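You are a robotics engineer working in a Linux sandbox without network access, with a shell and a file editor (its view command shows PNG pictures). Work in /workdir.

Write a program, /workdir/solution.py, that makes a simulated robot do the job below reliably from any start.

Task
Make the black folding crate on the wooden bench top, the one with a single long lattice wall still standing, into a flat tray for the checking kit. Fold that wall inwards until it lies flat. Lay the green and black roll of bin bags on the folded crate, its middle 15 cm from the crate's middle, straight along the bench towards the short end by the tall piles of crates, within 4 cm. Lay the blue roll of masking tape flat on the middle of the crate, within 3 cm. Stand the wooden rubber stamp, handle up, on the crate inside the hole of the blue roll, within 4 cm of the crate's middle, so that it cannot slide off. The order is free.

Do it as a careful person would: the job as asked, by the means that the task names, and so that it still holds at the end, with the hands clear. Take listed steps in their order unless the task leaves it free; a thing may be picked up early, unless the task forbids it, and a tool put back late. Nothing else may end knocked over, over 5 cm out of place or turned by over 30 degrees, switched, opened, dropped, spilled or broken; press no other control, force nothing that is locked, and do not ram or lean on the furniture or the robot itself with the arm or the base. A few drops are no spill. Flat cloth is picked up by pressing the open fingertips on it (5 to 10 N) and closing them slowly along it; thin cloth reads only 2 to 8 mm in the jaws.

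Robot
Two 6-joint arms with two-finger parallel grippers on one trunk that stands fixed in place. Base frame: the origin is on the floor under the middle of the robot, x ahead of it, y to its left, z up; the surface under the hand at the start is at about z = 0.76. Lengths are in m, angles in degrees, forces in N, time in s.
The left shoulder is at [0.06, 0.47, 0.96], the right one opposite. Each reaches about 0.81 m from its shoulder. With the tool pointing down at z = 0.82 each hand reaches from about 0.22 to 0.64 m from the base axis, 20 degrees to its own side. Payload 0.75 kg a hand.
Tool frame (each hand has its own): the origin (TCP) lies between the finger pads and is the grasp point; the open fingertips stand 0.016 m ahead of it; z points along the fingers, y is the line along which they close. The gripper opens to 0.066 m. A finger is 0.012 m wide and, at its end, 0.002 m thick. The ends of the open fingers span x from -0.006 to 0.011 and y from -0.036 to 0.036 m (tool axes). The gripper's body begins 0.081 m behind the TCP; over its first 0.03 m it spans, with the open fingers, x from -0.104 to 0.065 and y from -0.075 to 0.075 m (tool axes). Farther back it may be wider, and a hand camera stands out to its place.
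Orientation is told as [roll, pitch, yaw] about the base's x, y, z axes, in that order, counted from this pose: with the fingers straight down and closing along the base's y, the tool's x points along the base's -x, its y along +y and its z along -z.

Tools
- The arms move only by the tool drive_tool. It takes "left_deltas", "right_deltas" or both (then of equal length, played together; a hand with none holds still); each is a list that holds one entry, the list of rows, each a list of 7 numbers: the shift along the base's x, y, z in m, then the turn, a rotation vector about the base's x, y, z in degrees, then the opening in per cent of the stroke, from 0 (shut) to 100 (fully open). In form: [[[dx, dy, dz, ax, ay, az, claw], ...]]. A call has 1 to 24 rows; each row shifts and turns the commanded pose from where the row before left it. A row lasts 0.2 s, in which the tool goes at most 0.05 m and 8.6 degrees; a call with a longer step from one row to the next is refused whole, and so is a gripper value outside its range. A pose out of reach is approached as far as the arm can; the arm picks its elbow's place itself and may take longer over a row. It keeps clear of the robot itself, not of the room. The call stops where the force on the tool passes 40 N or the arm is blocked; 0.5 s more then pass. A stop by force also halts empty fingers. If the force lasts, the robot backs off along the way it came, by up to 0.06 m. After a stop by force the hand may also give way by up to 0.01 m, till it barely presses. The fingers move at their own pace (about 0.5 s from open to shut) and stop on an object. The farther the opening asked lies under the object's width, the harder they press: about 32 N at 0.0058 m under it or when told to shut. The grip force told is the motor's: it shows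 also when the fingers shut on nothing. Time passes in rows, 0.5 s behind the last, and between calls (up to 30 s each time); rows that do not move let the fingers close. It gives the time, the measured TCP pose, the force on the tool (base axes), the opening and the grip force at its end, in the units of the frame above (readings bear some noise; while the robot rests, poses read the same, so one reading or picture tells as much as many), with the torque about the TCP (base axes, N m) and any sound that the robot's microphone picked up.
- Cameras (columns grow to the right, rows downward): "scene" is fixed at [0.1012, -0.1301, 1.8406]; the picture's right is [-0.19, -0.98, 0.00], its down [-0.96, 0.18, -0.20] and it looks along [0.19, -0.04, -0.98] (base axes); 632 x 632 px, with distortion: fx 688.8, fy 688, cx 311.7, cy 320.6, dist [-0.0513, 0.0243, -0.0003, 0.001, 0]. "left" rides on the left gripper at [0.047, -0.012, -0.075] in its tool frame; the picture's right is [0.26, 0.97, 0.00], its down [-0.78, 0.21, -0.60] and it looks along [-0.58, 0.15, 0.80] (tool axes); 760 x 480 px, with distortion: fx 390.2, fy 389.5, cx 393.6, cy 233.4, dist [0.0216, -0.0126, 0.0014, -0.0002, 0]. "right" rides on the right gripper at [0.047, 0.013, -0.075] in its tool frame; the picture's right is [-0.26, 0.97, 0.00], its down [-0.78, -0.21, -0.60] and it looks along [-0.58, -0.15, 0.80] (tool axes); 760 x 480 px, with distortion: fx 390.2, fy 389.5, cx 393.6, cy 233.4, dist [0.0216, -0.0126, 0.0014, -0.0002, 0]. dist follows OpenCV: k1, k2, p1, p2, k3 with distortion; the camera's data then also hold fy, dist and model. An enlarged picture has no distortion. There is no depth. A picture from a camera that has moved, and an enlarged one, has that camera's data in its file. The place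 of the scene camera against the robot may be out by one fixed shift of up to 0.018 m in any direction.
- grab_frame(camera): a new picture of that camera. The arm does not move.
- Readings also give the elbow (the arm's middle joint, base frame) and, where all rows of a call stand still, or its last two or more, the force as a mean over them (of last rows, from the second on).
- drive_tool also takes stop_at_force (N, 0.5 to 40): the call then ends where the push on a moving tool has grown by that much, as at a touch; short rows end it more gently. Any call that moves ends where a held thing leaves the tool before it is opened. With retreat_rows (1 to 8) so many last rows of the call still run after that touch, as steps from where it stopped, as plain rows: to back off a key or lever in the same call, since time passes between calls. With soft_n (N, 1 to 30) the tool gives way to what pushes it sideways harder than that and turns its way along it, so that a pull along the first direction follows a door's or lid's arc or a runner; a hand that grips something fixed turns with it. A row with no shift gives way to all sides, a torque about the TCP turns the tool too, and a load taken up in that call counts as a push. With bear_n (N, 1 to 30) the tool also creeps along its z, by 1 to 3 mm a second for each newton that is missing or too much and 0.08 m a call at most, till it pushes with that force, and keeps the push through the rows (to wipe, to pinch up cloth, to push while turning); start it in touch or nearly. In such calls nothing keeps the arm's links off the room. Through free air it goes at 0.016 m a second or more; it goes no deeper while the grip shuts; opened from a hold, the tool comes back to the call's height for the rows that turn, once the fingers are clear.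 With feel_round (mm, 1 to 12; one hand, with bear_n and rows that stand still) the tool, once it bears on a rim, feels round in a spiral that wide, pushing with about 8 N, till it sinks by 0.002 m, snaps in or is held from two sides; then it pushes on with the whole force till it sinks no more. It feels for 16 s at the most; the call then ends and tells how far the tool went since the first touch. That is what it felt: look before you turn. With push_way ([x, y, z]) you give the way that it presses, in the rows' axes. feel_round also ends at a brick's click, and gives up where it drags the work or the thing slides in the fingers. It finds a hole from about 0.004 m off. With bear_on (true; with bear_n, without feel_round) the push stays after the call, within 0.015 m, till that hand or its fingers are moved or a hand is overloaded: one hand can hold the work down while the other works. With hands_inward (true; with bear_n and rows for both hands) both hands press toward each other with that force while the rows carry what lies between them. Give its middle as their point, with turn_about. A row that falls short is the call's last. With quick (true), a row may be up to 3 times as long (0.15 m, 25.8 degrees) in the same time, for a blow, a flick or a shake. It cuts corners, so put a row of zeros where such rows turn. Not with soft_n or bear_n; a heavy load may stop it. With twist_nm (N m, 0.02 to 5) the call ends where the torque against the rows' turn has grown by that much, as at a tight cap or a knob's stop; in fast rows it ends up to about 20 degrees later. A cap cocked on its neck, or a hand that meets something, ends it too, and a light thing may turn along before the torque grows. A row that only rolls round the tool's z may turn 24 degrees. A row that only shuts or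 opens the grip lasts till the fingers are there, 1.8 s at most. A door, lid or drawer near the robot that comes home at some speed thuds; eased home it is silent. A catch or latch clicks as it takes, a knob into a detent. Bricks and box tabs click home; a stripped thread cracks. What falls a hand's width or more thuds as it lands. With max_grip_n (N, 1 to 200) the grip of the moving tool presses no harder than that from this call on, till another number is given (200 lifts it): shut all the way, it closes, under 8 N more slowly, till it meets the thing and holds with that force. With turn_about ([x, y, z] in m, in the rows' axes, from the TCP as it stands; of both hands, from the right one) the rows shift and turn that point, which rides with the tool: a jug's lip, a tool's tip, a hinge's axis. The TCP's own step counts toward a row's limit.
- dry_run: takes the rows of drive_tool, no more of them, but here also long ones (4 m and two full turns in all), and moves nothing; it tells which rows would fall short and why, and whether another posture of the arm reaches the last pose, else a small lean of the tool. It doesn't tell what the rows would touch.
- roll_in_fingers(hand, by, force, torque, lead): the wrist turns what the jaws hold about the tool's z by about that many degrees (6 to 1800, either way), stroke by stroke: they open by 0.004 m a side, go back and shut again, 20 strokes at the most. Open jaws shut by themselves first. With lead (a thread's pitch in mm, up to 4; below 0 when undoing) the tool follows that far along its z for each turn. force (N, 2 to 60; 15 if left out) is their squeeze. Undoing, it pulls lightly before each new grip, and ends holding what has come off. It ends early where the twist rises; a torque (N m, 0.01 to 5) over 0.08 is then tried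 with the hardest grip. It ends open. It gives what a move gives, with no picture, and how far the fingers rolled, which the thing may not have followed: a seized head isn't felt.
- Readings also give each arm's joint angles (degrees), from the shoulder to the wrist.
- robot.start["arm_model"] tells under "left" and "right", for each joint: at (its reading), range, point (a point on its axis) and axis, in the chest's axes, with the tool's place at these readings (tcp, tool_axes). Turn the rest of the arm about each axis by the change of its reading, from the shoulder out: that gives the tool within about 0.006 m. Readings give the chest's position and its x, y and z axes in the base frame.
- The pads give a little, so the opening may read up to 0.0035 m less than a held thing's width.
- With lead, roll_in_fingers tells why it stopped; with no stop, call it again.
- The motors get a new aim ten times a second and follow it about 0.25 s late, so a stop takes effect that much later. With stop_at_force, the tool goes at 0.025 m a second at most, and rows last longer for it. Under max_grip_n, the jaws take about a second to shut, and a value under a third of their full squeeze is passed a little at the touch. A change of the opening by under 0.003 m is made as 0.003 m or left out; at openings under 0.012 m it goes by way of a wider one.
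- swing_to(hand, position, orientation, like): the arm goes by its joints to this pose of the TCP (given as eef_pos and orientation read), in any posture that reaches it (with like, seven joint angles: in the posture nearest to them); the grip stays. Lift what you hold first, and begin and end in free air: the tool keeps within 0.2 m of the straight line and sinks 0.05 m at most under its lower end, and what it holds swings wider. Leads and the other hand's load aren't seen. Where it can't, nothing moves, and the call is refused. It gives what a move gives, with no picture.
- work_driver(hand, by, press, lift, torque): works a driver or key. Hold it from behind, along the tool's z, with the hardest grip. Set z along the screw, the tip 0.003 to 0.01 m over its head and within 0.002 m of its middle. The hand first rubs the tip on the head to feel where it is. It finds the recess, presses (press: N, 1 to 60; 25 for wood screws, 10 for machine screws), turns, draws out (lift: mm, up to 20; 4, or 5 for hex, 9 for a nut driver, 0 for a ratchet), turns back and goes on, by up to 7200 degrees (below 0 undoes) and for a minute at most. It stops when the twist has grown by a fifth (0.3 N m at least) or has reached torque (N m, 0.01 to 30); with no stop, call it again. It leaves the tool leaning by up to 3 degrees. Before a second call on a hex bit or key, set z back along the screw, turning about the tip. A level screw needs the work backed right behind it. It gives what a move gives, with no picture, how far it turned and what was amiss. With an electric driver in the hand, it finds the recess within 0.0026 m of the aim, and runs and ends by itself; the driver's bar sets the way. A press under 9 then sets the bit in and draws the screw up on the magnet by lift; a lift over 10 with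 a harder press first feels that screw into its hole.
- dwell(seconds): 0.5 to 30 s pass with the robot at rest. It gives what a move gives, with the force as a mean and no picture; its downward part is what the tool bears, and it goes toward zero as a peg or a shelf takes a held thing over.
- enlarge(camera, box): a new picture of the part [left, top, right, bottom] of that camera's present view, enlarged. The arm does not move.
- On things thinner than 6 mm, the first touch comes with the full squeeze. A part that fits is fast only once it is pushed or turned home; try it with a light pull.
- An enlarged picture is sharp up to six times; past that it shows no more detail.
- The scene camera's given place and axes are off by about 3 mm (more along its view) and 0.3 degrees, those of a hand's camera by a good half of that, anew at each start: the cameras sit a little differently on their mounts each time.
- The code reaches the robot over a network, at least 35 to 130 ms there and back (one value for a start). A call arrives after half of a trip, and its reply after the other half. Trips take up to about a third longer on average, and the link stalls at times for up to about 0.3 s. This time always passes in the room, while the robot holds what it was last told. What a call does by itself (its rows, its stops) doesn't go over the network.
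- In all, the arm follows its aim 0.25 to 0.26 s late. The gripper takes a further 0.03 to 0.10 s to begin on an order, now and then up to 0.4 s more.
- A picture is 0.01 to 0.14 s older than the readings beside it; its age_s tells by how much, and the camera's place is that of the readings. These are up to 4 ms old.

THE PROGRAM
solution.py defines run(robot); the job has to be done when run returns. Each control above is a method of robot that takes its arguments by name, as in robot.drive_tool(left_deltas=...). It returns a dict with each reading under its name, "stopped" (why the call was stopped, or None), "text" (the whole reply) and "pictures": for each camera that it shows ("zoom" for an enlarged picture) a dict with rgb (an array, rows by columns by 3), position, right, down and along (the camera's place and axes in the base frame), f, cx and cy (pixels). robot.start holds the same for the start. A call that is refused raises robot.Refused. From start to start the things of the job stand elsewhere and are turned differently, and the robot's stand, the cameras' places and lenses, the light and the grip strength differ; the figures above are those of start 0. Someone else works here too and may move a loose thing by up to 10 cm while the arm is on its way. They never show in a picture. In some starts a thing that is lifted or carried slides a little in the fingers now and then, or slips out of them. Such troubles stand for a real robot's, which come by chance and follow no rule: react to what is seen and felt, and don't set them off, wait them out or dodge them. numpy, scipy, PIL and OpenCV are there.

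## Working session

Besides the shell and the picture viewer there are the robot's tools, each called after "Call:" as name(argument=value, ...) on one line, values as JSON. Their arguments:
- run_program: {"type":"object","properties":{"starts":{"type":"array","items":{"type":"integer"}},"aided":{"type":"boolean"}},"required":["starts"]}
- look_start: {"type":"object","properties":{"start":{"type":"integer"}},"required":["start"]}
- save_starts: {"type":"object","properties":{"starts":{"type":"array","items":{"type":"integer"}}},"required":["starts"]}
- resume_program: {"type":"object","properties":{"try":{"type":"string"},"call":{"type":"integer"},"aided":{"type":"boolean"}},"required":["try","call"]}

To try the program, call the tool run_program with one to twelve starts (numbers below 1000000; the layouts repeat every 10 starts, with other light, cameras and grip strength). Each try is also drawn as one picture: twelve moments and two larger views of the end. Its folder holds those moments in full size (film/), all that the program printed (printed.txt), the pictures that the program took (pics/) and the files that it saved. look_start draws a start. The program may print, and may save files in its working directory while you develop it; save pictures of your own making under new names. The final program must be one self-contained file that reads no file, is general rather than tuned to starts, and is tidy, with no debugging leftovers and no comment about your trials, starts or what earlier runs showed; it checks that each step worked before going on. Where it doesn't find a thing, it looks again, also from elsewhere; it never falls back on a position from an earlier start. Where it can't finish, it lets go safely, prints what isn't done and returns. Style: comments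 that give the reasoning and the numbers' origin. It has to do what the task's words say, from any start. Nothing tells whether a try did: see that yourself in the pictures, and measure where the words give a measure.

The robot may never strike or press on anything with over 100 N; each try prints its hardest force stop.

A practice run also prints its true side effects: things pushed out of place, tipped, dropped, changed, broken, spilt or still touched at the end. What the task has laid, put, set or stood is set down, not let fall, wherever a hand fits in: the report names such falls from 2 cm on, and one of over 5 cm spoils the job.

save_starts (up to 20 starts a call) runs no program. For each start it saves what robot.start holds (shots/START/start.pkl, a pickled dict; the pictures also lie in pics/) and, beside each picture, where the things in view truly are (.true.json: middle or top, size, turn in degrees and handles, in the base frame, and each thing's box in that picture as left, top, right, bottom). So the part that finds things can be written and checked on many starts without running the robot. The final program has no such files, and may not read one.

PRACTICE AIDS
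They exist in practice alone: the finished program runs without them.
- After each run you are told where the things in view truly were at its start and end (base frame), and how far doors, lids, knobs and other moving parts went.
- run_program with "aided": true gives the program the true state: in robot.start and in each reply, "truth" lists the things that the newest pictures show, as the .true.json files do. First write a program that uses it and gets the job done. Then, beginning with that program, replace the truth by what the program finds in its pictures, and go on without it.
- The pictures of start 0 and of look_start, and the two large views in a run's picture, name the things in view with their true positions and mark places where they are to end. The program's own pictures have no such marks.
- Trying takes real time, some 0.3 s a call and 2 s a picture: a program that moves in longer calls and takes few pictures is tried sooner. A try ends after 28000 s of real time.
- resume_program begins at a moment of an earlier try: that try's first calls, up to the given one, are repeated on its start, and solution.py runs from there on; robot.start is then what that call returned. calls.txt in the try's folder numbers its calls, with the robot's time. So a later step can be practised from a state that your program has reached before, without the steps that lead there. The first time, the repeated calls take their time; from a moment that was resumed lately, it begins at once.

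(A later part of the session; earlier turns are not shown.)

```bash
cd /workdir && sed -n 1,420p solution.py
```

```text
"""Fold the crate's standing wall and lay the checking kit on the folded crate.

All planning is done in the crate's frame: origin on the bench under the
crate's middle, x across the bench away from the robot, y along the bench to
the robot's left, z up. Lengths are in m, angles in degrees, forces in N.

The slots in the crate's long walls serve as a ruler: they place the scene
camera against the crate, and they show how far each hand truly is from its
readings. The three things are found by fitting their shapes to their colours.
The program then looks, moves one thing and looks again until all is in place,
so a thing that was moved or has slipped is simply taken once more.
"""
import contextlib
import itertools

import cv2
import numpy as np
from scipy.optimize import least_squares
from scipy.spatial import cKDTree
from scipy.spatial.transform import Rotation


class Trouble(Exception):
    """A step did not go as planned; a new look decides how to go on."""


# ---------------------------------------------------------------- geometry

X, Y, Z = np.eye(3)
inv = np.linalg.inv
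norm = np.linalg.norm


def turn(vector):
    """The rotation matrix of a rotation vector in degrees."""
    return Rotation.from_rotvec(vector, degrees=True).as_matrix()


def pose(position=(0, 0, 0), rotation=np.eye(3)):
    matrix = np.eye(4)
    matrix[:3, :3], matrix[:3, 3] = rotation, position
    return matrix


def apply(matrix, points):
    return points @ matrix[:3, :3].T + matrix[:3, 3]


def about(pivot, rotation, shift=(0, 0, 0)):
    """The motion that turns about a point and then shifts."""
    return pose(pivot - rotation @ pivot + shift, rotation)


def shifted(matrix, shift):
    return pose(shift) @ matrix


def difference(start, end):
    """Shift and rotation vector that lead from one pose to another."""
    rotation = Rotation.from_matrix(end[:3, :3] @ start[:3, :3].T)
    return end[:3, 3] - start[:3, 3], rotation.as_rotvec(degrees=True)


def between(start, end, share):
    shift, rotation = difference(start, end)
    return about(start[:3, 3], turn(share * rotation), share * shift) @ start


def sweep(start, end, step):
    """Poses from one to another, at most `step` m apart, with 500 degrees counting as a metre."""
    shift, rotation = difference(start, end)
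    count = int((norm(shift) + norm(rotation) / 500) / step) + 3
    return [between(start, end, share) for share in np.linspace(0, 1, count)]


def tilt(matrix):
    """How far a pose's z axis leans from upright."""
    return np.degrees(np.arccos(np.clip(matrix[2, 2], -1, 1)))


def grid(*axes):
    return np.array(list(itertools.product(*axes)), float)


def spaced(low, high, step):
    """Values from low to high, both included, at most a step apart."""
    return np.linspace(low, high, int(np.ceil(abs(high - low) / step - 1e-9)) + 1)


# --------------------------------------------------------------- the crate

# The crate is a 0.6 x 0.4 m Euro crate; the finer sizes were measured on it.
# Its long walls do not meet when they lie flat: a gap runs between them, down
# to the crate's floor, and that is where the stamp comes to stand.
WALL_TOP = 0.042            # upper face of a long wall that lies flat
GAP_FLOOR = 0.008
GAP_HALF_WIDTH = 0.035
HINGE = np.array([-0.177, 0, 0.026])    # of the standing wall, the near one
WALL_LENGTH = 0.142         # from the hinge to the free edge
WALL_THICKNESS = 0.016
NOMINAL_CRATE = pose((0.42, -0.1, 0.76))    # middle of the search on the bench

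# Solid boxes, each as its lowest and its highest corner.
FOLDED_CRATE = np.array([
    [(-1, -1, -0.1), (1, 1, 0)],                                # the bench
    [(-0.2, -0.3, 0), (0.2, 0.3, GAP_FLOOR)],
    [(GAP_HALF_WIDTH, -0.3, 0), (0.2, 0.3, WALL_TOP)],          # long walls
    [(-0.2, -0.3, 0), (-GAP_HALF_WIDTH, 0.3, WALL_TOP)],
    [(-0.2, 0.115, 0), (0.2, 0.3, 0.026)],                      # end walls
    [(-0.2, -0.3, 0), (0.2, -0.115, 0.026)]])
STANDING_WALL = np.array([[(-0.2, -0.3, 0), (HINGE[0], 0.3, HINGE[2] + WALL_LENGTH)]])
# Crates of packaging stand right behind the far rim, higher on the left.
NEIGHBOURS = np.array([[(0.22, -1, 0), (1, 1, 0.2)], [(0.22, 0, 0), (1, 1, 0.32)]])

# Each long wall has four fields of 7 x 4 slots, 6 x 15 mm, in a recessed sheet.
SLOT_HEIGHT = 0.030
FAR_SLOTS = np.array([(0.1162 + 0.0211 * (row - 1.5), field + 0.011 * column, SLOT_HEIGHT)
                      for field in (-0.2193, -0.0731, 0.0731, 0.2193)
                      for column in range(-3, 4) for row in range(4)])
NEAR_SLOTS = FAR_SLOTS * (-1, 1, 1)


def clearance(points, boxes):
    """Each point's distance from the nearest box, negative inside."""
    beyond = np.maximum(boxes[:, 0] - points[:, None], points[:, None] - boxes[:, 1])
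    return (norm(np.maximum(beyond, 0), axis=2) + np.minimum(beyond.max(axis=2), 0)).min(axis=1)


class View:
    """A picture freed of distortion, with its camera's pose."""

    def __init__(self, picture):
        self.lens = np.array([[picture['f'], 0, picture['cx']],
                              [0, picture.get('fy', picture['f']), picture['cy']], [0, 0, 1]])
        self.rgb = np.ascontiguousarray(picture['rgb'], np.uint8)
        if picture.get('dist') is not None:
            self.rgb = cv2.undistort(self.rgb, self.lens, np.array(picture['dist'], float))
        axes = np.column_stack([picture[key] for key in ('right', 'down', 'along')])
        self.pose = pose(picture['position'], Rotation.from_matrix(axes).as_matrix())
        self.covered = np.zeros(self.rgb.shape[:2], np.uint8)   # by the robot itself

    def project(self, points):
        """Pixels of points, and their depths."""
        local = apply(inv(self.pose), points) @ self.lens.T
        return local[:, :2] / np.maximum(local[:, 2:], 0.005), local[:, 2]

    def rays(self, pixels):
        """Directions of pixels in the camera's own axes."""
        return np.column_stack([pixels, np.ones(len(pixels))]) @ inv(self.lens).T

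    def lookup(self, image, pixels, outside):
        """An image's values at pixels, with a stand-in beyond its border."""
        column, row = np.round(pixels).astype(int).T
        inside = (column >= 0) & (column < image.shape[1]) & (row >= 0) & (row < image.shape[0])
        values = np.full((len(pixels),) + image.shape[2:], outside, image.dtype)
        values[inside] = image[row[inside], column[inside]]
        return values

    def cover(self, points):
        """Note that a convex part of the robot hides what lies behind it."""
        hull = cv2.convexHull(self.project(points)[0].astype(np.int32))
        cv2.fillConvexPoly(self.covered, hull, 1)


def on_plane(camera, rays, height):
    """Where a camera's rays meet a level plane."""
    rays = rays @ camera[:3, :3].T
    return camera[:3, 3] + rays * ((height - camera[2, 3]) / rays[:, 2:])


def find_slots(view, margin):
    """Rays to slot-shaped dark spots on and around the crate, and their weights."""
    corner = np.array([-0.2 - margin, -0.3 - margin, SLOT_HEIGHT])
    size = tuple(int(-2000 * value) for value in corner[1::-1])
    # A plan view at 1 mm a pixel, rows along x: there all slots look alike.
    to_picture = view.lens @ inv(view.pose)[:3] @ np.column_stack(
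        [(0, 0.001, 0, 0), (0.001, 0, 0, 0), (*corner, 1)])
    flags = cv2.INTER_LINEAR | cv2.WARP_INVERSE_MAP
    # Logarithms make the contrast the same in light and in shadow.
    plan = cv2.warpPerspective(np.log(view.rgb.mean(axis=2, dtype=np.float32) + 8),
                               to_picture, size, flags=flags)
    seen = cv2.warpPerspective(1 - view.covered, to_picture, size, flags=flags)
    slot, end = cv2.blur(plan, (3, 11)), cv2.blur(plan, (5, 3))
    # A slot is darker than all four bars round it, half a pitch away.
    bars = [(np.roll(image, step, axis) + np.roll(image, step + 1, axis)) / 2
            for image, axis, steps in ((slot, 1, (5, -6)), (end, 0, (10, -11))) for step in steps]
    contrast = cv2.GaussianBlur(np.min(bars, axis=0) - slot, (0, 0), 1)
    contrast *= cv2.erode(seen, np.ones((23, 13), np.uint8))
    peak = (contrast == cv2.dilate(contrast, np.ones((15, 7), np.uint8))) & (contrast > 0.1)
    spots = corner + 0.001 * np.column_stack([*np.nonzero(peak), np.zeros(peak.sum())])
    rays = apply(inv(view.pose), spots)
    best = [k for k in np.argsort(-contrast[peak]) if rays[k, 2] > 0][:300]
    return rays[best], np.minimum(contrast[peak][best] / 0.4, 1)


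def register(view, slots, pivot, reach, lifts, yaws, leans=(0,)):
    """Correct a view's pose so that the slots in it fall on the crate's slots.

    The camera may be out by `reach` sideways, and by the given lifts and
    turns about `pivot`. Gives the rays that matched and their slots.
    """
    rays, weights = find_slots(view, reach)
    if len(rays) < 10:
        return rays[:0], slots[:0]
    # The lattice repeats itself, so a local fit could lock on one slot off.
    # Instead every spot votes for the shifts that would put it on some slot.
    cell = 0.0015
    half = int(reach / cell) + 2
    pair_weights = np.repeat(weights, len(slots))
    guesses = []
    for *rotation, lift in itertools.product(leans, leans, yaws, lifts):
        spots = on_plane(about(pivot, turn(rotation), lift * Z) @ view.pose, rays, SLOT_HEIGHT)
        row, column = (np.clip((slots[:, k] - spots[:, k, None]).ravel() / cell + half + 0.5,
                               0, 2 * half).astype(int) for k in (0, 1))
        votes = np.bincount(row * (2 * half + 1) + column, pair_weights, (2 * half + 1) ** 2)
        votes = votes.reshape(2 * half + 1, -1)[1:-1, 1:-1].astype(np.float32)
        _, count, _, (column, row) = cv2.minMaxLoc(cv2.GaussianBlur(votes, (3, 5), 1, sigmaY=1.4))
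        guesses.append((count, (row + 1 - half) * cell, (column + 1 - half) * cell, lift, *rotation))

    def camera(change):
        return about(pivot, turn(change[3:]), change[:3]) @ view.pose

    def spots_at(change):
        return on_plane(camera(change), rays, SLOT_HEIGHT)

    # What is not searched for is held nearly fixed.
    spread = np.array([reach, reach, max(lifts), max(leans), max(leans), max(yaws)]) + 1e-5
    tree = cKDTree(slots)
    results = []
    for _, *change in sorted(guesses, reverse=True)[:10]:
        for _ in range(3):
            distance, nearest = tree.query(spots_at(change))
            near = distance < 0.004
            change = least_squares(
                lambda x: np.append((spots_at(x) - slots[nearest])[near] / 0.001, x / spread),
                change, loss='soft_l1', x_scale=spread).x
        distance, nearest = tree.query(spots_at(change))
        near = distance < 0.0025
        score = weights @ np.exp(-(distance / 0.002) ** 2)
        results.append((score, camera(change), rays[near], slots[nearest[near]]))
    _, view.pose, rays, slots = max(results, key=lambda result: result[0])
    return rays, slots


# -------------------------------------------------------------- the things

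SPACING = 0.002             # between the surface points of a thing's model


def lathe(profile):
    """Points and normals of a (radius, z) outline spun round z, solid on its left."""
    points, normals = [], []
    for start, end in zip(np.array(profile[:-1]), np.array(profile[1:])):
        along = (end - start) / norm(end - start)
        for distance in spaced(0, norm(end - start), SPACING):
            radius, z = start + distance * along
            angles = np.linspace(0, 2 * np.pi, int(2 * np.pi * radius / SPACING) + 1, endpoint=False)
            outwards = np.outer(np.cos(angles), X) + np.outer(np.sin(angles), Y)
            points.append(radius * outwards + z * Z)
            normals.append(along[1] * outwards - along[0] * Z)
    return np.vstack(points), np.vstack(normals)


def block(low, high):
    """Points and normals of a box's six faces."""
    points, normals = [], []
    for axis, (side, corner) in itertools.product(range(3), ((-1, low), (1, high))):
        face = grid(*([corner[k]] if k == axis else spaced(low[k], high[k], SPACING) for k in range(3)))
        points.append(face)
        normals.append(np.tile(side * np.eye(3)[axis], (len(face), 1)))
    return np.vstack(points), np.vstack(normals)


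class Thing:
    """A loose thing: its shape about its own middle, and its pose as last seen.

    Each kind tells its `tint` (how strongly a pixel has its colour), the
    `headings` in which it looks different when upright, the `falls` that it
    may have taken, and its `grips`: tool poses in its own frame, with a cost.
    """

    def __init__(self, points, normals, coloured):
        self.points, self.normals, self.coloured = points, normals, coloured
        self.tree = cKDTree(points)
        self.pose = None

    def resting_at(self, x, y, rotation):
        """Its pose when it is lowered onto the crate there, turned like this."""
        points = self.points @ rotation.T + (x, y, 0)
        low, high = FOLDED_CRATE[:, 0], FOLDED_CRATE[:, 1]
        over = ((points[:, None, :2] >= low[:, :2]) & (points[:, None, :2] <= high[:, :2])).all(axis=2)
        return pose((x, y, ((over * high[:, 2]).max(axis=1) - points[:, 2]).max()), rotation)

    def topples(self, place):
        """Whether its middle lies beyond all the points at which it rests on the crate."""
        points = apply(place, self.points)
        feet = (points - place[:3, 3])[clearance(points, FOLDED_CRATE) < 0.002, :2]
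        return not ((feet < 0).any(axis=0) & (feet > 0).any(axis=0)).all()

    def clearance(self, points, place):
        """The points' distances from it in this pose, negative inside, 0.05 at most."""
        points = apply(inv(place), points)
        distance, nearest = self.tree.query(points, distance_upper_bound=0.05)
        nearest = nearest.clip(max=len(self.points) - 1)
        depth = np.einsum('ij,ij->i', self.points[nearest] - points, self.normals[nearest])
        return np.where(depth > 0.8 * distance, -distance, distance.clip(max=0.05))


class Tape(Thing):
    """A ring round z: blue paper on a cardboard core."""
    name = 'masking tape'
    OUTER, CORE, HOLE, HALF_HEIGHT = 0.056, 0.0405, 0.038, 0.0125
    width = OUTER - HOLE
    headings = [0]
    falls = [turn(heading * Z) @ turn(lean * Y) for lean in (25, 70) for heading in range(0, 360, 90)]

    def __init__(self):
        low, high = -self.HALF_HEIGHT, self.HALF_HEIGHT
        paper = lathe([(self.CORE, low), (self.OUTER, low), (self.OUTER, high), (self.CORE, high)])
        core = lathe([(self.HOLE, high), (self.HOLE, low)])
        points, normals = (np.vstack(parts) for parts in zip(paper, core))
        super().__init__(points, normals, np.arange(len(points)) < len(paper[0]))

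    @staticmethod
    def tint(red, green, blue):
        return np.minimum(blue - red, 2 * (blue - green)) / (blue + 40)

    def grips(self):
        """It is wider than the jaws: take its wall, the fingertips 5 mm short of its underside."""
        for heading, lean, side in grid(range(0, 360, 15), range(-42, 43, 7), (-1, 1)):
            axes = hand_axes(heading, lean)
            height = 0.005 - self.HALF_HEIGHT + 0.007 * abs(axes[2, 0]) - TIP * axes[2, 2]
            yield pose(side * (self.OUTER + self.HOLE) / 2 * axes[:, 1] + height * Z, axes), 0


class Stamp(Thing):
    """A block, long along y, with a pear-shaped handle along z."""
    name = 'rubber stamp'
    KNOB = 0.019 * Z        # the handle's widest part
    width = 0.032
    headings = range(0, 180, 45)
    falls = [turn(heading * Z) @ turn(fall) for fall in (45 * Y, 90 * Y, 90 * X) for heading in range(0, 360, 45)]

    def __init__(self):
        base = block((-0.0155, -0.031, -0.039), (0.0155, 0.031, -0.022))
        handle = lathe([(0.006, -0.022), (0.008, -0.004), (0.0115, 0.006), (0.0155, 0.014),
                        (0.016, 0.022), (0.0142, 0.032), (0.0075, 0.039), (0, 0.039)])
        points, normals = (np.vstack(parts) for parts in zip(base, handle))
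        super().__init__(points, normals, points[:, 2] > -0.035)    # the rubber is dark

    @staticmethod
    def tint(red, green, blue):
        return np.min([red - blue, 3 * (red - green), 3 * (green - blue)], axis=0) / (red + 30)

    def grips(self):
        """By the knob. A fallen stamp is taken from its side, and with just the fingertips."""
        for heading, lean, short in grid(range(0, 360, 15), range(-132, 133, 12), (0, 0.008)):
            yield backed(pose(self.KNOB, hand_axes(heading, lean)), short), short / 0.004


class Bags(Thing):
    """A roll along x with flat ends, green but for a black printed panel on top."""
    name = 'roll of bin bags'
    width = 0.05
    headings = range(0, 360, 45)
    falls = [turn(heading * Z) @ turn(roll * X) for roll in (60, -60, 180) for heading in range(0, 360, 45)]

    def __init__(self):
        x, angle = grid(spaced(-0.095, 0.095, SPACING), np.linspace(0, 2 * np.pi, 80, endpoint=False)).T
        wide = np.interp(abs(x), (0.067, 0.08), (0.025, 0.0265))
        high = np.interp(abs(x), (0.067, 0.08), (0.0265, 0.001))
        points = np.column_stack([x, wide * np.cos(angle), high * np.sin(angle)])
        normals = np.column_stack([0 * x, high * np.cos(angle), wide * np.sin(angle)])
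        super().__init__(points, normals / norm(normals, axis=1, keepdims=True),
                         (points[:, 2] < 0) | (points[:, 1] > 0.0105))

    @staticmethod
    def tint(red, green, blue):
        return (green - np.maximum(red, blue)) / (green + 30)

    def grips(self):
        """Across its middle, where it balances, or a little beside that.

        One that has rolled is taken aslant, and with just the fingertips.
        """
        for roll, heading, lean, x, short in grid(
                range(0, 360, 15), (0, 180), range(-40, 41, 10), (0, -0.02, 0.02), (0, 0.009)):
            tool = pose(x * X, turn(roll * X) @ hand_axes(heading, lean))
            yield backed(tool, short), abs(x) / 0.01 + short / 0.003


def edge_field(mask):
    """For each pixel: the distance out of a mask (negative inside) and the way out."""
    mask = mask.astype(np.uint8)
    distance = cv2.distanceTransform(1 - mask, cv2.DIST_L2, 5) - cv2.distanceTransform(mask, cv2.DIST_L2, 5)
    distance = np.clip(distance - 0.5 * np.sign(distance), -999, 999)
    slope = np.dstack(np.gradient(cv2.GaussianBlur(distance, (0, 0), 1))[::-1])
    return np.dstack([distance, slope / (norm(slope, axis=2, keepdims=True) + 1e-6)])


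class Sight:
    """What one view shows of one thing: where its colour surely is, and surely is not."""

    def __init__(self, view, thing, others=()):
        self.view, self.thing = view, thing
        rgb = cv2.GaussianBlur(view.rgb, (0, 0), 0.7).astype(np.float32)
        # Most of any view is the grey-black crate, which gives the colour cast.
        rgb /= np.clip(np.median((rgb[::4, ::4] + 5) / (rgb[::4, ::4, 1:2] + 5), axis=(0, 1)), 0.9, 1.1)
        tint = thing.tint(*np.moveaxis(rgb, 2, 0))
        foreign = np.zeros_like(view.covered)
        for other in others:
            pixels, depth = view.project(apply(other.pose, other.points))
            size = max(2, round(0.002 * view.lens[0, 0] / max(np.median(depth), 0.05)))
            for pixel in pixels[(depth > 0.02) & (abs(pixels).max(axis=1) < 2000)].astype(int).tolist():
                cv2.circle(foreign, pixel, size, 1, -1)
        # The things' tints are 0.35 to 0.5 and the crate's is under 0.1. What
        # lies between, glare and the stamp's white label say nothing either way.
        # The fingers catch a faint glow of the thing between them.
        colour = (tint > 0.27) & ((view.covered == 0) | (rgb.max(axis=2) > 75))
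        self.absent = (tint < 0.14) & (rgb.min(axis=2) < 150) & (view.covered == 0) & (foreign == 0)
```

```bash
cd /workdir && sed -n 420,900p solution.py
```

```text
        self.absent = (tint < 0.14) & (rgb.min(axis=2) < 150) & (view.covered == 0) & (foreign == 0)
        if isinstance(thing, Stamp):
            # The tape's core and the bench round the crate are brown as well.
            crate = np.zeros_like(foreign)
            corners = view.project(grid((-0.2, 0.2), spaced(-0.3, 0.3, 0.02), [WALL_TOP]))[0]
            cv2.fillConvexPoly(crate, cv2.convexHull(corners.astype(np.int32)), 1)
            colour &= (foreign == 0) & ((crate > 0) | (rgb[..., 0] > 130))
        self.colour = cv2.morphologyEx(colour.astype(np.uint8), cv2.MORPH_OPEN, np.ones((3, 3), np.uint8))
        self.way_in = edge_field(~self.absent)
        self.way_out = edge_field(self.colour)
        edge = self.colour > cv2.erode(self.colour, np.ones((3, 3), np.uint8))
        self.edge = np.argwhere(edge)[:, ::-1].astype(float)

    def patches(self):
        """Area, x and y of the patches of colour over the crate, the largest first."""
        view, found = self.view, []
        count, labels = cv2.connectedComponents(cv2.dilate(self.colour, np.ones((9, 9), np.uint8)))
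        for label in range(1, count):
            pixels = np.argwhere((labels == label) & (self.colour > 0))[:, ::-1]
            spot = on_plane(view.pose, view.rays([pixels.mean(axis=0)]), WALL_TOP + 0.02)[0]
            area = len(pixels) * (norm(spot - view.pose[:3, 3]) / view.lens[0, 0]) ** 2
            if abs(spot[0]) < 0.25 and abs(spot[1]) < 0.38 and area > 0.012 ** 2:
                found.append((area, *spot[:2]))
        return sorted(found, reverse=True)

    def shown(self, place):
        """The points of the thing's colour that face the camera and that the crate leaves free."""
        points = apply(place, self.thing.points[self.thing.coloured])
        eye = self.view.pose[:3, 3] - points
        facing = np.einsum('ij,ij->i', self.thing.normals[self.thing.coloured] @ place[:3, :3].T, eye) > 0
        # A ray from down in the gap has to pass between the long walls.
        rise = np.clip((WALL_TOP - 0.003 - points[:, 2]) / eye[:, 2], 0, None)
        walled = (rise > 0) & (abs(points[:, 0]) < 0.1) & (abs(points[:, 0] + rise * eye[:, 0]) > GAP_HALF_WIDTH)
        return points[facing & ~walled]

    def pulls(self, place, reach):
        """How the picture disagrees with a pose: points, directions and distances to go.

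        Model points where the colour is absent are drawn in; the colour's edge
        within `reach`, where the model leaves it bare, draws the nearest point out.
        """
        view = self.view
        points = self.shown(place)
        pixels, depth = view.project(points)
        field = view.lookup(self.way_in, pixels, np.nan)
        inside = ~np.isnan(field[:, 0]) & (depth > 0.02)
        if inside.sum() < 10:
            return np.zeros((0, 3)), np.zeros((0, 3)), np.zeros(0)
        points, pixels, field = points[inside], pixels[inside], field[inside]
        metres = depth[inside] / view.lens[0, 0]
        stray = np.flatnonzero(field[:, 0] > 0)
        edge = self.edge[::max(1, round(0.5 * SPACING / np.median(metres)))]
        gap, nearest = cKDTree(pixels).query(edge, k=4)
        outwards = view.lookup(self.way_out, edge, 0)[:, 1:]
        short = np.einsum('ikj,ij->ik', edge[:, None] - pixels[nearest], outwards).min(axis=1)
        nearest, gap = nearest[:, 0], gap[:, 0]
        far = gap * metres[nearest] > 1.5 * SPACING
        outwards[far] = (edge - pixels[nearest])[far] / gap[far, None]
        short[far] = gap[far]
        bare = (short > 0) & (gap * metres[nearest] < reach)
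        index = np.append(stray, nearest[bare])
        way = np.vstack([-field[stray, 1:], outwards[bare]])
        # A step in the picture is a step across the ray in space.
        way = np.column_stack([way, -np.einsum('ij,ij->i', way, view.rays(pixels[index])[:, :2])])
        return points[index], way @ view.pose[:3, :3].T, np.append(field[stray, 0], short[bare]) * metres[index]

    def misfit(self, place):
        """Share of the model on absent colour plus share of the colour near it left bare."""
        view = self.view
        pixels, depth = view.project(self.shown(place))
        present, absent = (view.lookup(image, pixels, 0) > 0 for image in (self.colour, self.absent))
        if present.sum() < 30:
            return 1.0
        metres = depth / view.lens[0, 0]
        stray = (view.lookup(self.way_in, pixels, 0)[:, 0] * metres)[absent] > 0.001
        gap, nearest = cKDTree(pixels).query(np.argwhere(self.colour[::2, ::2])[:, ::-1] * 2)
        gap *= metres[nearest]
        return min(1.0, stray.sum() / (present | absent).sum() + np.mean(gap[gap < 0.02] > SPACING))


def support_pulls(thing, place):
    """Pulls that lift a thing out of the crate and draw its nearest points onto it."""
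    points = apply(place, thing.points[::3])
    gap = clearance(points, FOLDED_CRATE)
    near = np.argsort(gap)[:max(12, (gap < 0.001).sum())]
    points, gap = points[near], gap[near]
    way = np.column_stack([clearance(points + 1e-4 * axis, FOLDED_CRATE) - gap for axis in np.eye(3)]) / 1e-4
    return points, way, -gap


def fit(sights, place, spread, axes=np.eye(3), resting=True):
    """Refine a thing's pose from a guess that is good to `spread`.

    That is three shifts (m) and three turns (degrees) in `axes`. Pulls much
    longer than a shrinking scale count less and less, so shadows and specks
    of a like colour do not drag the fit.
    """
    guess = place
    both = np.kron(np.eye(2), axes)
    stiffness = both * np.append(spread[:3], np.radians(spread[3:])) ** -2.0 @ both.T
    for scale in np.geomspace(0.01, 0.0015, 25):
        points, ways, lengths = map(np.concatenate, zip(*(sight.pulls(place, 5 * scale) for sight in sights)))
        # Neighbouring pulls err alike, so each counts as if good to 4 mm only.
        weights = 0.004 ** -2 / (1 + (lengths / scale) ** 2)
        if resting:
            support = support_pulls(sights[0].thing, place)
            points, ways, lengths = map(np.concatenate, zip((points, ways, lengths), support))
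            weights = np.append(weights, np.full(len(support[2]), 0.0007 ** -2 / len(support[2])))
        rows = np.hstack([ways, np.cross(points - place[:3, 3], ways)])
        damping = np.diag(np.repeat([0.5 * scale, 15 * scale], 3) ** -2.0)
        shift, rotation = difference(place, guess)
        step = np.linalg.solve(rows.T * weights @ rows + stiffness + damping,
                               rows.T @ (weights * lengths) + stiffness @ np.append(shift, np.radians(rotation)))
        place = about(place[:3, 3], turn(np.degrees(step[3:])), step[:3]) @ place
    return place


def locate(thing, views, others):
    """Search views for a thing anywhere on or beside the crate: its misfit and pose."""
    sights = [Sight(view, thing, others) for view in views]
    sights = [sight for sight in sights if sight.patches()]
    if not sights:
        return 1.0, None

    def guesses(rotations):
        for (_, *spot), rotation in itertools.product(sights[0].patches()[:2], rotations):
            upper = (thing.normals @ rotation[2] > 0) & thing.coloured
            x, y = spot - rotation[:2] @ thing.points[upper].mean(axis=0)
            place, centred = thing.resting_at(x, y, rotation), thing.resting_at(0, y, rotation)
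            yield place
            # From above, a thing in the gap looks much like one on the wall beside it.
            if abs(x) < GAP_HALF_WIDTH and centred[2, 3] < place[2, 3] - 0.005:
                yield centred

    def best_of(starts, lean):
        places = [fit(sights, start, (0.05, 0.05, 0.05, lean, lean, 60)) for start in starts]
        misfits = [np.mean([sight.misfit(place) for sight in sights])
                   + 0.1 * (tilt(place) < 1 and thing.topples(place)) for place in places]
        return min(misfits), places[np.argmin(misfits)]

    # A small tilt hardly shows. So a thing counts as upright unless a tilted
    # or fallen pose explains the pictures clearly better.
    misfit, place = best_of(guesses([turn(heading * Z) for heading in thing.headings]), 0.01)
    if misfit > 0.04:
        fallen = best_of([place, *guesses(thing.falls)], 60)
        if fallen[0] < 0.7 * misfit - 0.02:
            return fallen
    return misfit, place


# ---------------------------------------------------------------- the arms

DOWN = np.diag([-1.0, 1.0, -1.0])       # tool axes with the fingers straight down
STROKE = 0.066
TIP = 0.016                 # from the grasp point to the fingertips
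# A finger is a wedge. Cross-sections: z, from x, to x, thickness.
FINGER = np.array([(TIP, -0.004, 0.009, 0.002), (-0.05, -0.026, 0.031, 0.024),
                   (-0.081, -0.02, 0.02, 0.024)])
# The fingers' rail, the two camera brackets and the wrist, in tool axes.
HAND_BODY = np.vstack([grid(*(spaced(*span, 0.02) for span in box)) for box in (
    ((-0.04, 0.03), (-0.075, 0.075), (-0.11, -0.081)),
    ((-0.104, -0.04), (-0.025, 0.025), (-0.14, -0.081)),
    ((0.03, 0.065), (-0.025, 0.025), (-0.11, -0.066)),
    ((-0.04, 0.04), (-0.04, 0.04), (-0.23, -0.11)))])
UPPER_ARM, FOREARM, WRIST_TO_TOOL = 0.306, 0.3, 0.2
# Nearer to full stretch (0.606) joint friction alone reads over 30 N.
WRIST_REACH = 0.57


def hand_axes(heading, lean=0):
    """Fingers down, closing across `heading`, their tips leaning towards it."""
    return turn(heading * Z) @ turn(-lean * Y) @ DOWN


def backed(tool, distance):
    """A tool pose drawn back along the fingers."""
    return tool @ pose(-distance * Z)


def finger_points(width, side, pad=0.0):
    """Points on one finger's edges and faces, in tool axes."""
    z = spaced(-0.081, TIP, 0.006)
    low, high, thickness = (np.interp(z, FINGER[::-1, 0], FINGER[::-1, k]) for k in (1, 2, 3))
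    return np.vstack([np.column_stack([x, side * (width / 2 + y), z + pad])
                      for x in (low - pad, (low + high) / 2, high + pad)
                      for y in (0 * z - pad, thickness + pad)])


def hand_points(width):
    return np.vstack([finger_points(width, -1), finger_points(width, 1), HAND_BODY])


class Rig:
    """The robot, its latest readings, and the crate's pose as the scene camera has it."""

    def __init__(self, robot):
        self.robot, self.readings, self.crate = robot, robot.start, NOMINAL_CRATE


class Arm:
    """One arm, driven in the crate's frame."""

    def __init__(self, rig, side):
        self.rig, self.side = rig, side
        self.model = rig.robot.start['arm_model'][side]
        self.chest = np.array(rig.robot.start['chest position'])
        self.shoulder = self.chest + self.model['point'][1]
        self.mount = inv(self.read_pose()) @ View(rig.robot.start['pictures'][side]).pose
        self.opening = STROKE
        # Six joint offsets (degrees), then the scene camera's shift (m).
        self.errors = np.zeros(9)
        self.sightings = []
        # Parked beside its shoulder, the arm hides nothing from the scene camera.
        outwards = np.sign(self.shoulder[1])
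        self.parking = pose(self.shoulder + (0.2, 0.1 * outwards, 0.12), DOWN)

    def read(self, name):
        return self.rig.readings[f'{self.side}_{name}']

    def read_pose(self):
        rotation = Rotation.from_euler('xyz', self.read('orientation'), degrees=True)
        return pose(self.read('eef_pos'), rotation.as_matrix() @ DOWN)

    def correction(self, joints, errors):
        """The motion from a pose as read to the true one, at these joint angles."""
        def chain(angles):
            motion = np.eye(4)
            for point, axis, angle in zip(self.model['point'], self.model['axis'], angles - self.model['at']):
                motion = motion @ about(self.chest + point, turn(angle * np.array(axis)))
            return motion
        # The readings list a seventh joint, the third, which these arms lack.
        joints = np.array(joints)
        return shifted(chain(joints + np.insert(errors[:6], 2, 0)) @ inv(chain(joints)), errors[6:])

    def frame(self):
        """From the base frame as read to the crate's frame, in the present posture."""
        return inv(self.rig.crate) @ self.correction(self.read('joint angles'), self.errors)

    @property
    def pose(self):
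        return self.frame() @ self.read_pose()

    @property
    def width(self):
        return self.read('gripper_width')

    def view(self):
        """A picture of the hand's camera, with the fingers marked in it."""
        view = View(self.rig.robot.grab_frame(camera=self.side)['pictures'][self.side])
        view.pose = self.frame() @ view.pose
        for side in (-1, 1):
            view.cover(apply(self.pose, finger_points(self.width, side, pad=0.003)))
        return view

    def outlines(self):
        """Points whose hulls enclose the hand and the forearm, which is 0.1 m thick at most."""
        joints = backed(self.pose, WRIST_TO_TOOL)[:3, 3], apply(self.frame(), np.array(self.read('elbow')))
        return (apply(self.pose, 1.2 * hand_points(self.width)),
                np.vstack([joint + grid(*[(-0.05, 0.05)] * 3) for joint in joints]))

    def solve_errors(self):
        """Fit the errors to all sightings of slots; gives each sighting's misfit (m)."""
        def misses(errors):
            return [on_plane(inv(crate) @ self.correction(joints, errors) @ camera, rays, SLOT_HEIGHT) - slots
                    for crate, joints, camera, rays, slots in self.sightings]

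        # The joints are out by some 2 degrees, the scene camera by up to 18 mm.
        # A sighting's slots err together, so it counts as six of 1 mm.
        spread = np.array([2.0] * 6 + [0.012] * 3)
        self.errors = least_squares(lambda errors: np.concatenate(
            [miss.ravel() * np.sqrt(6 / len(miss)) / 0.001 for miss in misses(errors)] + [errors / spread]),
            np.zeros(9), x_scale=spread).x
        return np.array([norm(miss, axis=1).mean() for miss in misses(self.errors)])

    def sight_slots(self, slots):
        """Learn from the slots in the hand's camera where the hand truly is. Gives the view."""
        view = self.view()
        camera = inv(self.frame()) @ view.pose
        turns = spaced(-6, 6, 2)
        rays, slots = register(view, slots, self.pose[:3, 3], 0.035, spaced(-0.018, 0.018, 0.009), turns, turns)
        if len(rays) >= 30:
            self.sightings.append((self.rig.crate, self.read('joint angles'), camera, rays, slots))
            # A sighting that locked on one slot off cannot agree with the others.
            while self.sightings and (misfits := self.solve_errors()).max() > 0.002:
                del self.sightings[misfits.argmax()]
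        view.pose = self.frame() @ camera
        return view

    def stretch(self, tools):
        """From the shoulder to the wrist for these tool poses, in the base frame."""
        tools = self.rig.crate @ tools
        return tools[..., :3, 3] - self.errors[6:] - WRIST_TO_TOOL * tools[..., :3, 2] - self.shoulder

    def effort(self, tools, reach=WRIST_REACH):
        """A cost for holding each of these tool poses; infinite where the arm cannot."""
        wrist, axes = self.stretch(tools), (self.rig.crate @ tools)[..., :3, :3]
        length = norm(wrist, axis=-1)
        outwards = wrist * (1, 1, 0) / norm(wrist[..., :2], axis=-1, keepdims=True)
        # With the elbow up, the forearm slopes down from the line to the wrist.
        slope = np.arcsin(wrist[..., 2] / length) - np.arccos(np.clip(
            (length ** 2 + FOREARM ** 2 - UPPER_ARM ** 2) / (2 * length * FOREARM), -1, 1))
        forearm = outwards * np.cos(slope)[..., None] + Z * np.sin(slope)[..., None]
        bend = np.degrees(np.arccos(np.clip((forearm * axes[..., 2]).sum(axis=-1), -1, 1)))
        lean = np.degrees(np.arccos(np.clip(-axes[..., 2, 2], -1, 1)))
        twist = np.degrees(np.arctan2((axes[..., 1] * outwards).sum(axis=-1),
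                                      (axes[..., 1] * np.cross(Z, outwards)).sum(axis=-1)))
        # The wrist bends to 126 degrees, loses a freedom when straight, and rolls to 175.
        able = ((length < reach) & (norm(wrist[..., :2], axis=-1) > 0.15)
                & (bend > 22) & (bend < 118) & (abs(twist) < 125) & (lean < 62))
        cost = (np.maximum(length - 0.5, 0) / 0.03) ** 2 + (lean / 35) ** 2 + (twist / 70) ** 2
        return np.where(able, cost, np.inf)

    def drive(self, steps, **options):
        """Play steps (shift and turn, in the crate's axes). Gives why it stopped early, if it did."""
        to_base = self.frame()[:3, :3].T
        if 'turn_about' in options:
            options['turn_about'] = (to_base @ (options['turn_about'] - self.pose[:3, 3])).tolist()
        rows = [[*map(float, to_base @ shift), *map(float, to_base @ rotation), 100 * self.opening / STROKE]
                for shift, rotation in steps]
        for first in range(0, len(rows), 24):
            options[f'{self.side}_deltas'] = [rows[first:first + 24]]
            self.rig.readings = self.rig.robot.drive_tool(**options)
            if self.rig.readings['stopped']:
                break
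        return self.rig.readings['stopped']

    def step_to(self, target, pace, **options):
        """One straight move at `pace` m a row, with 250 degrees counting as a metre."""
        shift, rotation = difference(self.pose, target)
        count = int(max(norm(shift), norm(rotation) / 250) / pace) + 1
        return self.drive([(shift / count, rotation / count)] * count, **options)

    def move(self, target, pace=0.03, within=0.002, **options):
        """Go to a pose. The soft joints stop short of it, so what is left is asked for again."""
        stops = 0
        for tries in range(7):
            shift, rotation = difference(self.pose, target)
            miss = max(norm(shift), norm(rotation) / 500)
            if miss < within or tries == 6:
                break
            stopped = self.step_to(target, pace, **options)
            # Friction that changes sides can pass for a touch, but only once.
            stops += bool(stopped)
            if stopped and (stops > 1 or 'stop_at_force' not in options or self.lost_grip()):
                raise Trouble(f'The {self.side} hand {stopped}')
        if miss > within + 0.006:
            raise Trouble(f'The {self.side} hand stays {miss:.3f} m from its aim')

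    def set_opening(self, opening):
        self.opening = float(opening)
        self.drive([(0 * Z, 0 * Z)])

    def lost_grip(self):
        """Whether the jaws are shut on nothing; the thinnest thing gripped is 16 mm."""
        return self.opening == 0 and self.width < 0.008


# ---------------------------------------------------------------- planning

def reach_out(target):
    """A pose short of a grasp, where the hand's camera has the thing in full view."""
    return target @ pose((0.03, 0, -0.075))


def worry(gap, least):
    """A cost for passing this near to something: none from 10 mm on."""
    return np.inf if gap < least else (max(0.01 - gap, 0) / 0.005) ** 2


class Space:
    """What a hand and its load must keep clear of."""

    def __init__(self, things):
        self.things, self.wall_up = things, True

    def others(self, thing=None):
        return [other for other in self.things if other is not thing and other.pose is not None]

    def gaps(self, points, but=None, leeway=0.0):
        """The points' distances from the fixed surroundings, and from the loose things."""
        boxes = np.vstack([FOLDED_CRATE, NEIGHBOURS + leeway * X] + [STANDING_WALL] * self.wall_up)
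        loose = [other.clearance(points, other.pose) for other in self.others(but)]
        return clearance(points, boxes), np.min([np.full(len(points), 0.05)] + loose, axis=0)

    def hand_gap(self, tool, opening, but=None):
        return np.min(self.gaps(apply(tool, hand_points(opening)), but))

    def opening_for(self, thing, place, tool, way, slacks, leeway):
        """The cost and the best opening for coming to a thing from `way`, or leaving that way."""
        options = []
        for slack in slacks:
            opening = min(thing.width + 2 * slack, STROKE)
            hand = hand_points(opening)
            # Far from the fingertips, a degree of error already makes millimetres.
            pad = np.tile(np.where(hand[:, 2] < -0.06, 0.005, 0), 4) - leeway
            points = np.vstack([apply(tool, hand) + distance * way for distance in (0, 0.015, 0.035, 0.06)])
            fixed, loose = (gap - pad for gap in self.gaps(points, thing))
            # The thing itself may be brushed by the fingers' flanks, but not by their tips.
            own = thing.clearance(points, place) + np.tile(np.where(hand[:, 2] < 0, 0.006, 0), 4) + leeway
            cost = worry(fixed.min(), 0.002) + 2 * worry(loose.min(), 0.003) + worry(own.min(), 0.003)
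            options.append((cost, opening))
        return min(options)

    def route(self, thing, start, goal, hold):
        """Poses that take a held thing to just over its goal, as low as will pass; or None.

        The thing stays low so that a slip does it no harm, and rises only
        where something is in its way.
        """
        body = thing.points[::5]
        hand = apply(hold, hand_points(thing.width))

        def free(place):
            # A thing may well lie close to the neighbouring crates; it just must not meet them.
            load, fingers = self.gaps(apply(place, body), thing, 0.018), self.gaps(apply(place, hand), thing)
            return min(load[0].min() - 0.014, load[1].min() - 0.016, np.min(fingers) - 0.008) >= 0

        def at_height(place, height):
            return shifted(place, (height - place[2, 3]) * Z)

        path = sweep(start, goal, 0.016)
        heights = [next((height for height in np.arange(place[2, 3], 0.25, 0.004)
                         if free(at_height(place, height))), None) for place in path]
        if None in heights:
            return None
        low, high = max(heights[:2]), max(heights)
        rise = next((k - 1 for k, height in enumerate(heights) if height > low + 0.008), 0)
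        corners = [at_height(start, high)] if rise == 0 else [
            at_height(start, low + 0.004), at_height(path[rise], low + 0.004), at_height(path[rise], high)]
        corners.append(at_height(goal, high))

        def gaps_along(end, top):
            return np.array([np.min(self.gaps(apply(place, body), thing), axis=1)
                             for place in sweep(end, top, 0.008)])

        # Going down and going up, it must not take another thing along.
        if gaps_along(goal, corners[-1])[:, 1].min() < 0.005:
            return None
        # The fine aiming takes seconds, so it is done from no more than 4 cm up.
        if high > goal[2, 3] + 0.045:
            corners.append(shifted(goal, 0.04 * Z))
        # A ring that lies askew round the stamp comes free only along its own axis.
        for slant in (0 * Z, start[:3, 2] * (1, 1, 0)):
            top = shifted(corners[0], slant * (corners[0][2, 3] - start[2, 3]))
            gaps = gaps_along(start, top)
            if (gaps >= np.minimum(0.003, gaps[0] - 0.002)).all():
                return [top] + corners[1:]
        return None

    def way(self, arm, target, opening):
        """Poses that take an empty hand to a target clear of everything; or None."""
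        start = arm.pose
        least = min(0.02, self.hand_gap(start, opening) - 0.002, self.hand_gap(target, opening) - 0.002)

        def raised(tool, height):
            tool = shifted(tool, max(height - tool[2, 3], 0) * Z)
            while norm(wrist := arm.stretch(tool)) > WRIST_REACH:
                tool = shifted(tool, -0.01 * (wrist * (1, 1, 0)) @ arm.rig.crate[:3, :3] / norm(wrist[:2]))
            return tool

        for height in (0, 0.17, 0.22, 0.27, 0.32):
            corners = [start, raised(start, height), raised(target, height), target] if height else [start, target]
            if all(self.hand_gap(tool, opening) >= least
                   for first, second in zip(corners, corners[1:]) for tool in sweep(first, second, 0.03)):
                return corners[1:]
        return None


class Plan:
    """How one arm takes one thing to a goal. `hold` is the tool's pose in the thing's frame."""

    def __init__(self, arm, thing, hold, goal, route, opening, release):
        self.arm, self.thing, self.hold, self.goal = arm, thing, hold, goal
        self.route, self.opening, self.release = route, opening, release


def make_plan(space, arms, thing, goals, grips, leeway, failed=(), held=False):
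    """The cheapest feasible choice of arm, grip and goal, or None.

    Goals and grips come as (pose, cost). Reach is cheap to judge, so it sorts
    the choices; the clearances are then worked out for the best ones only.
```

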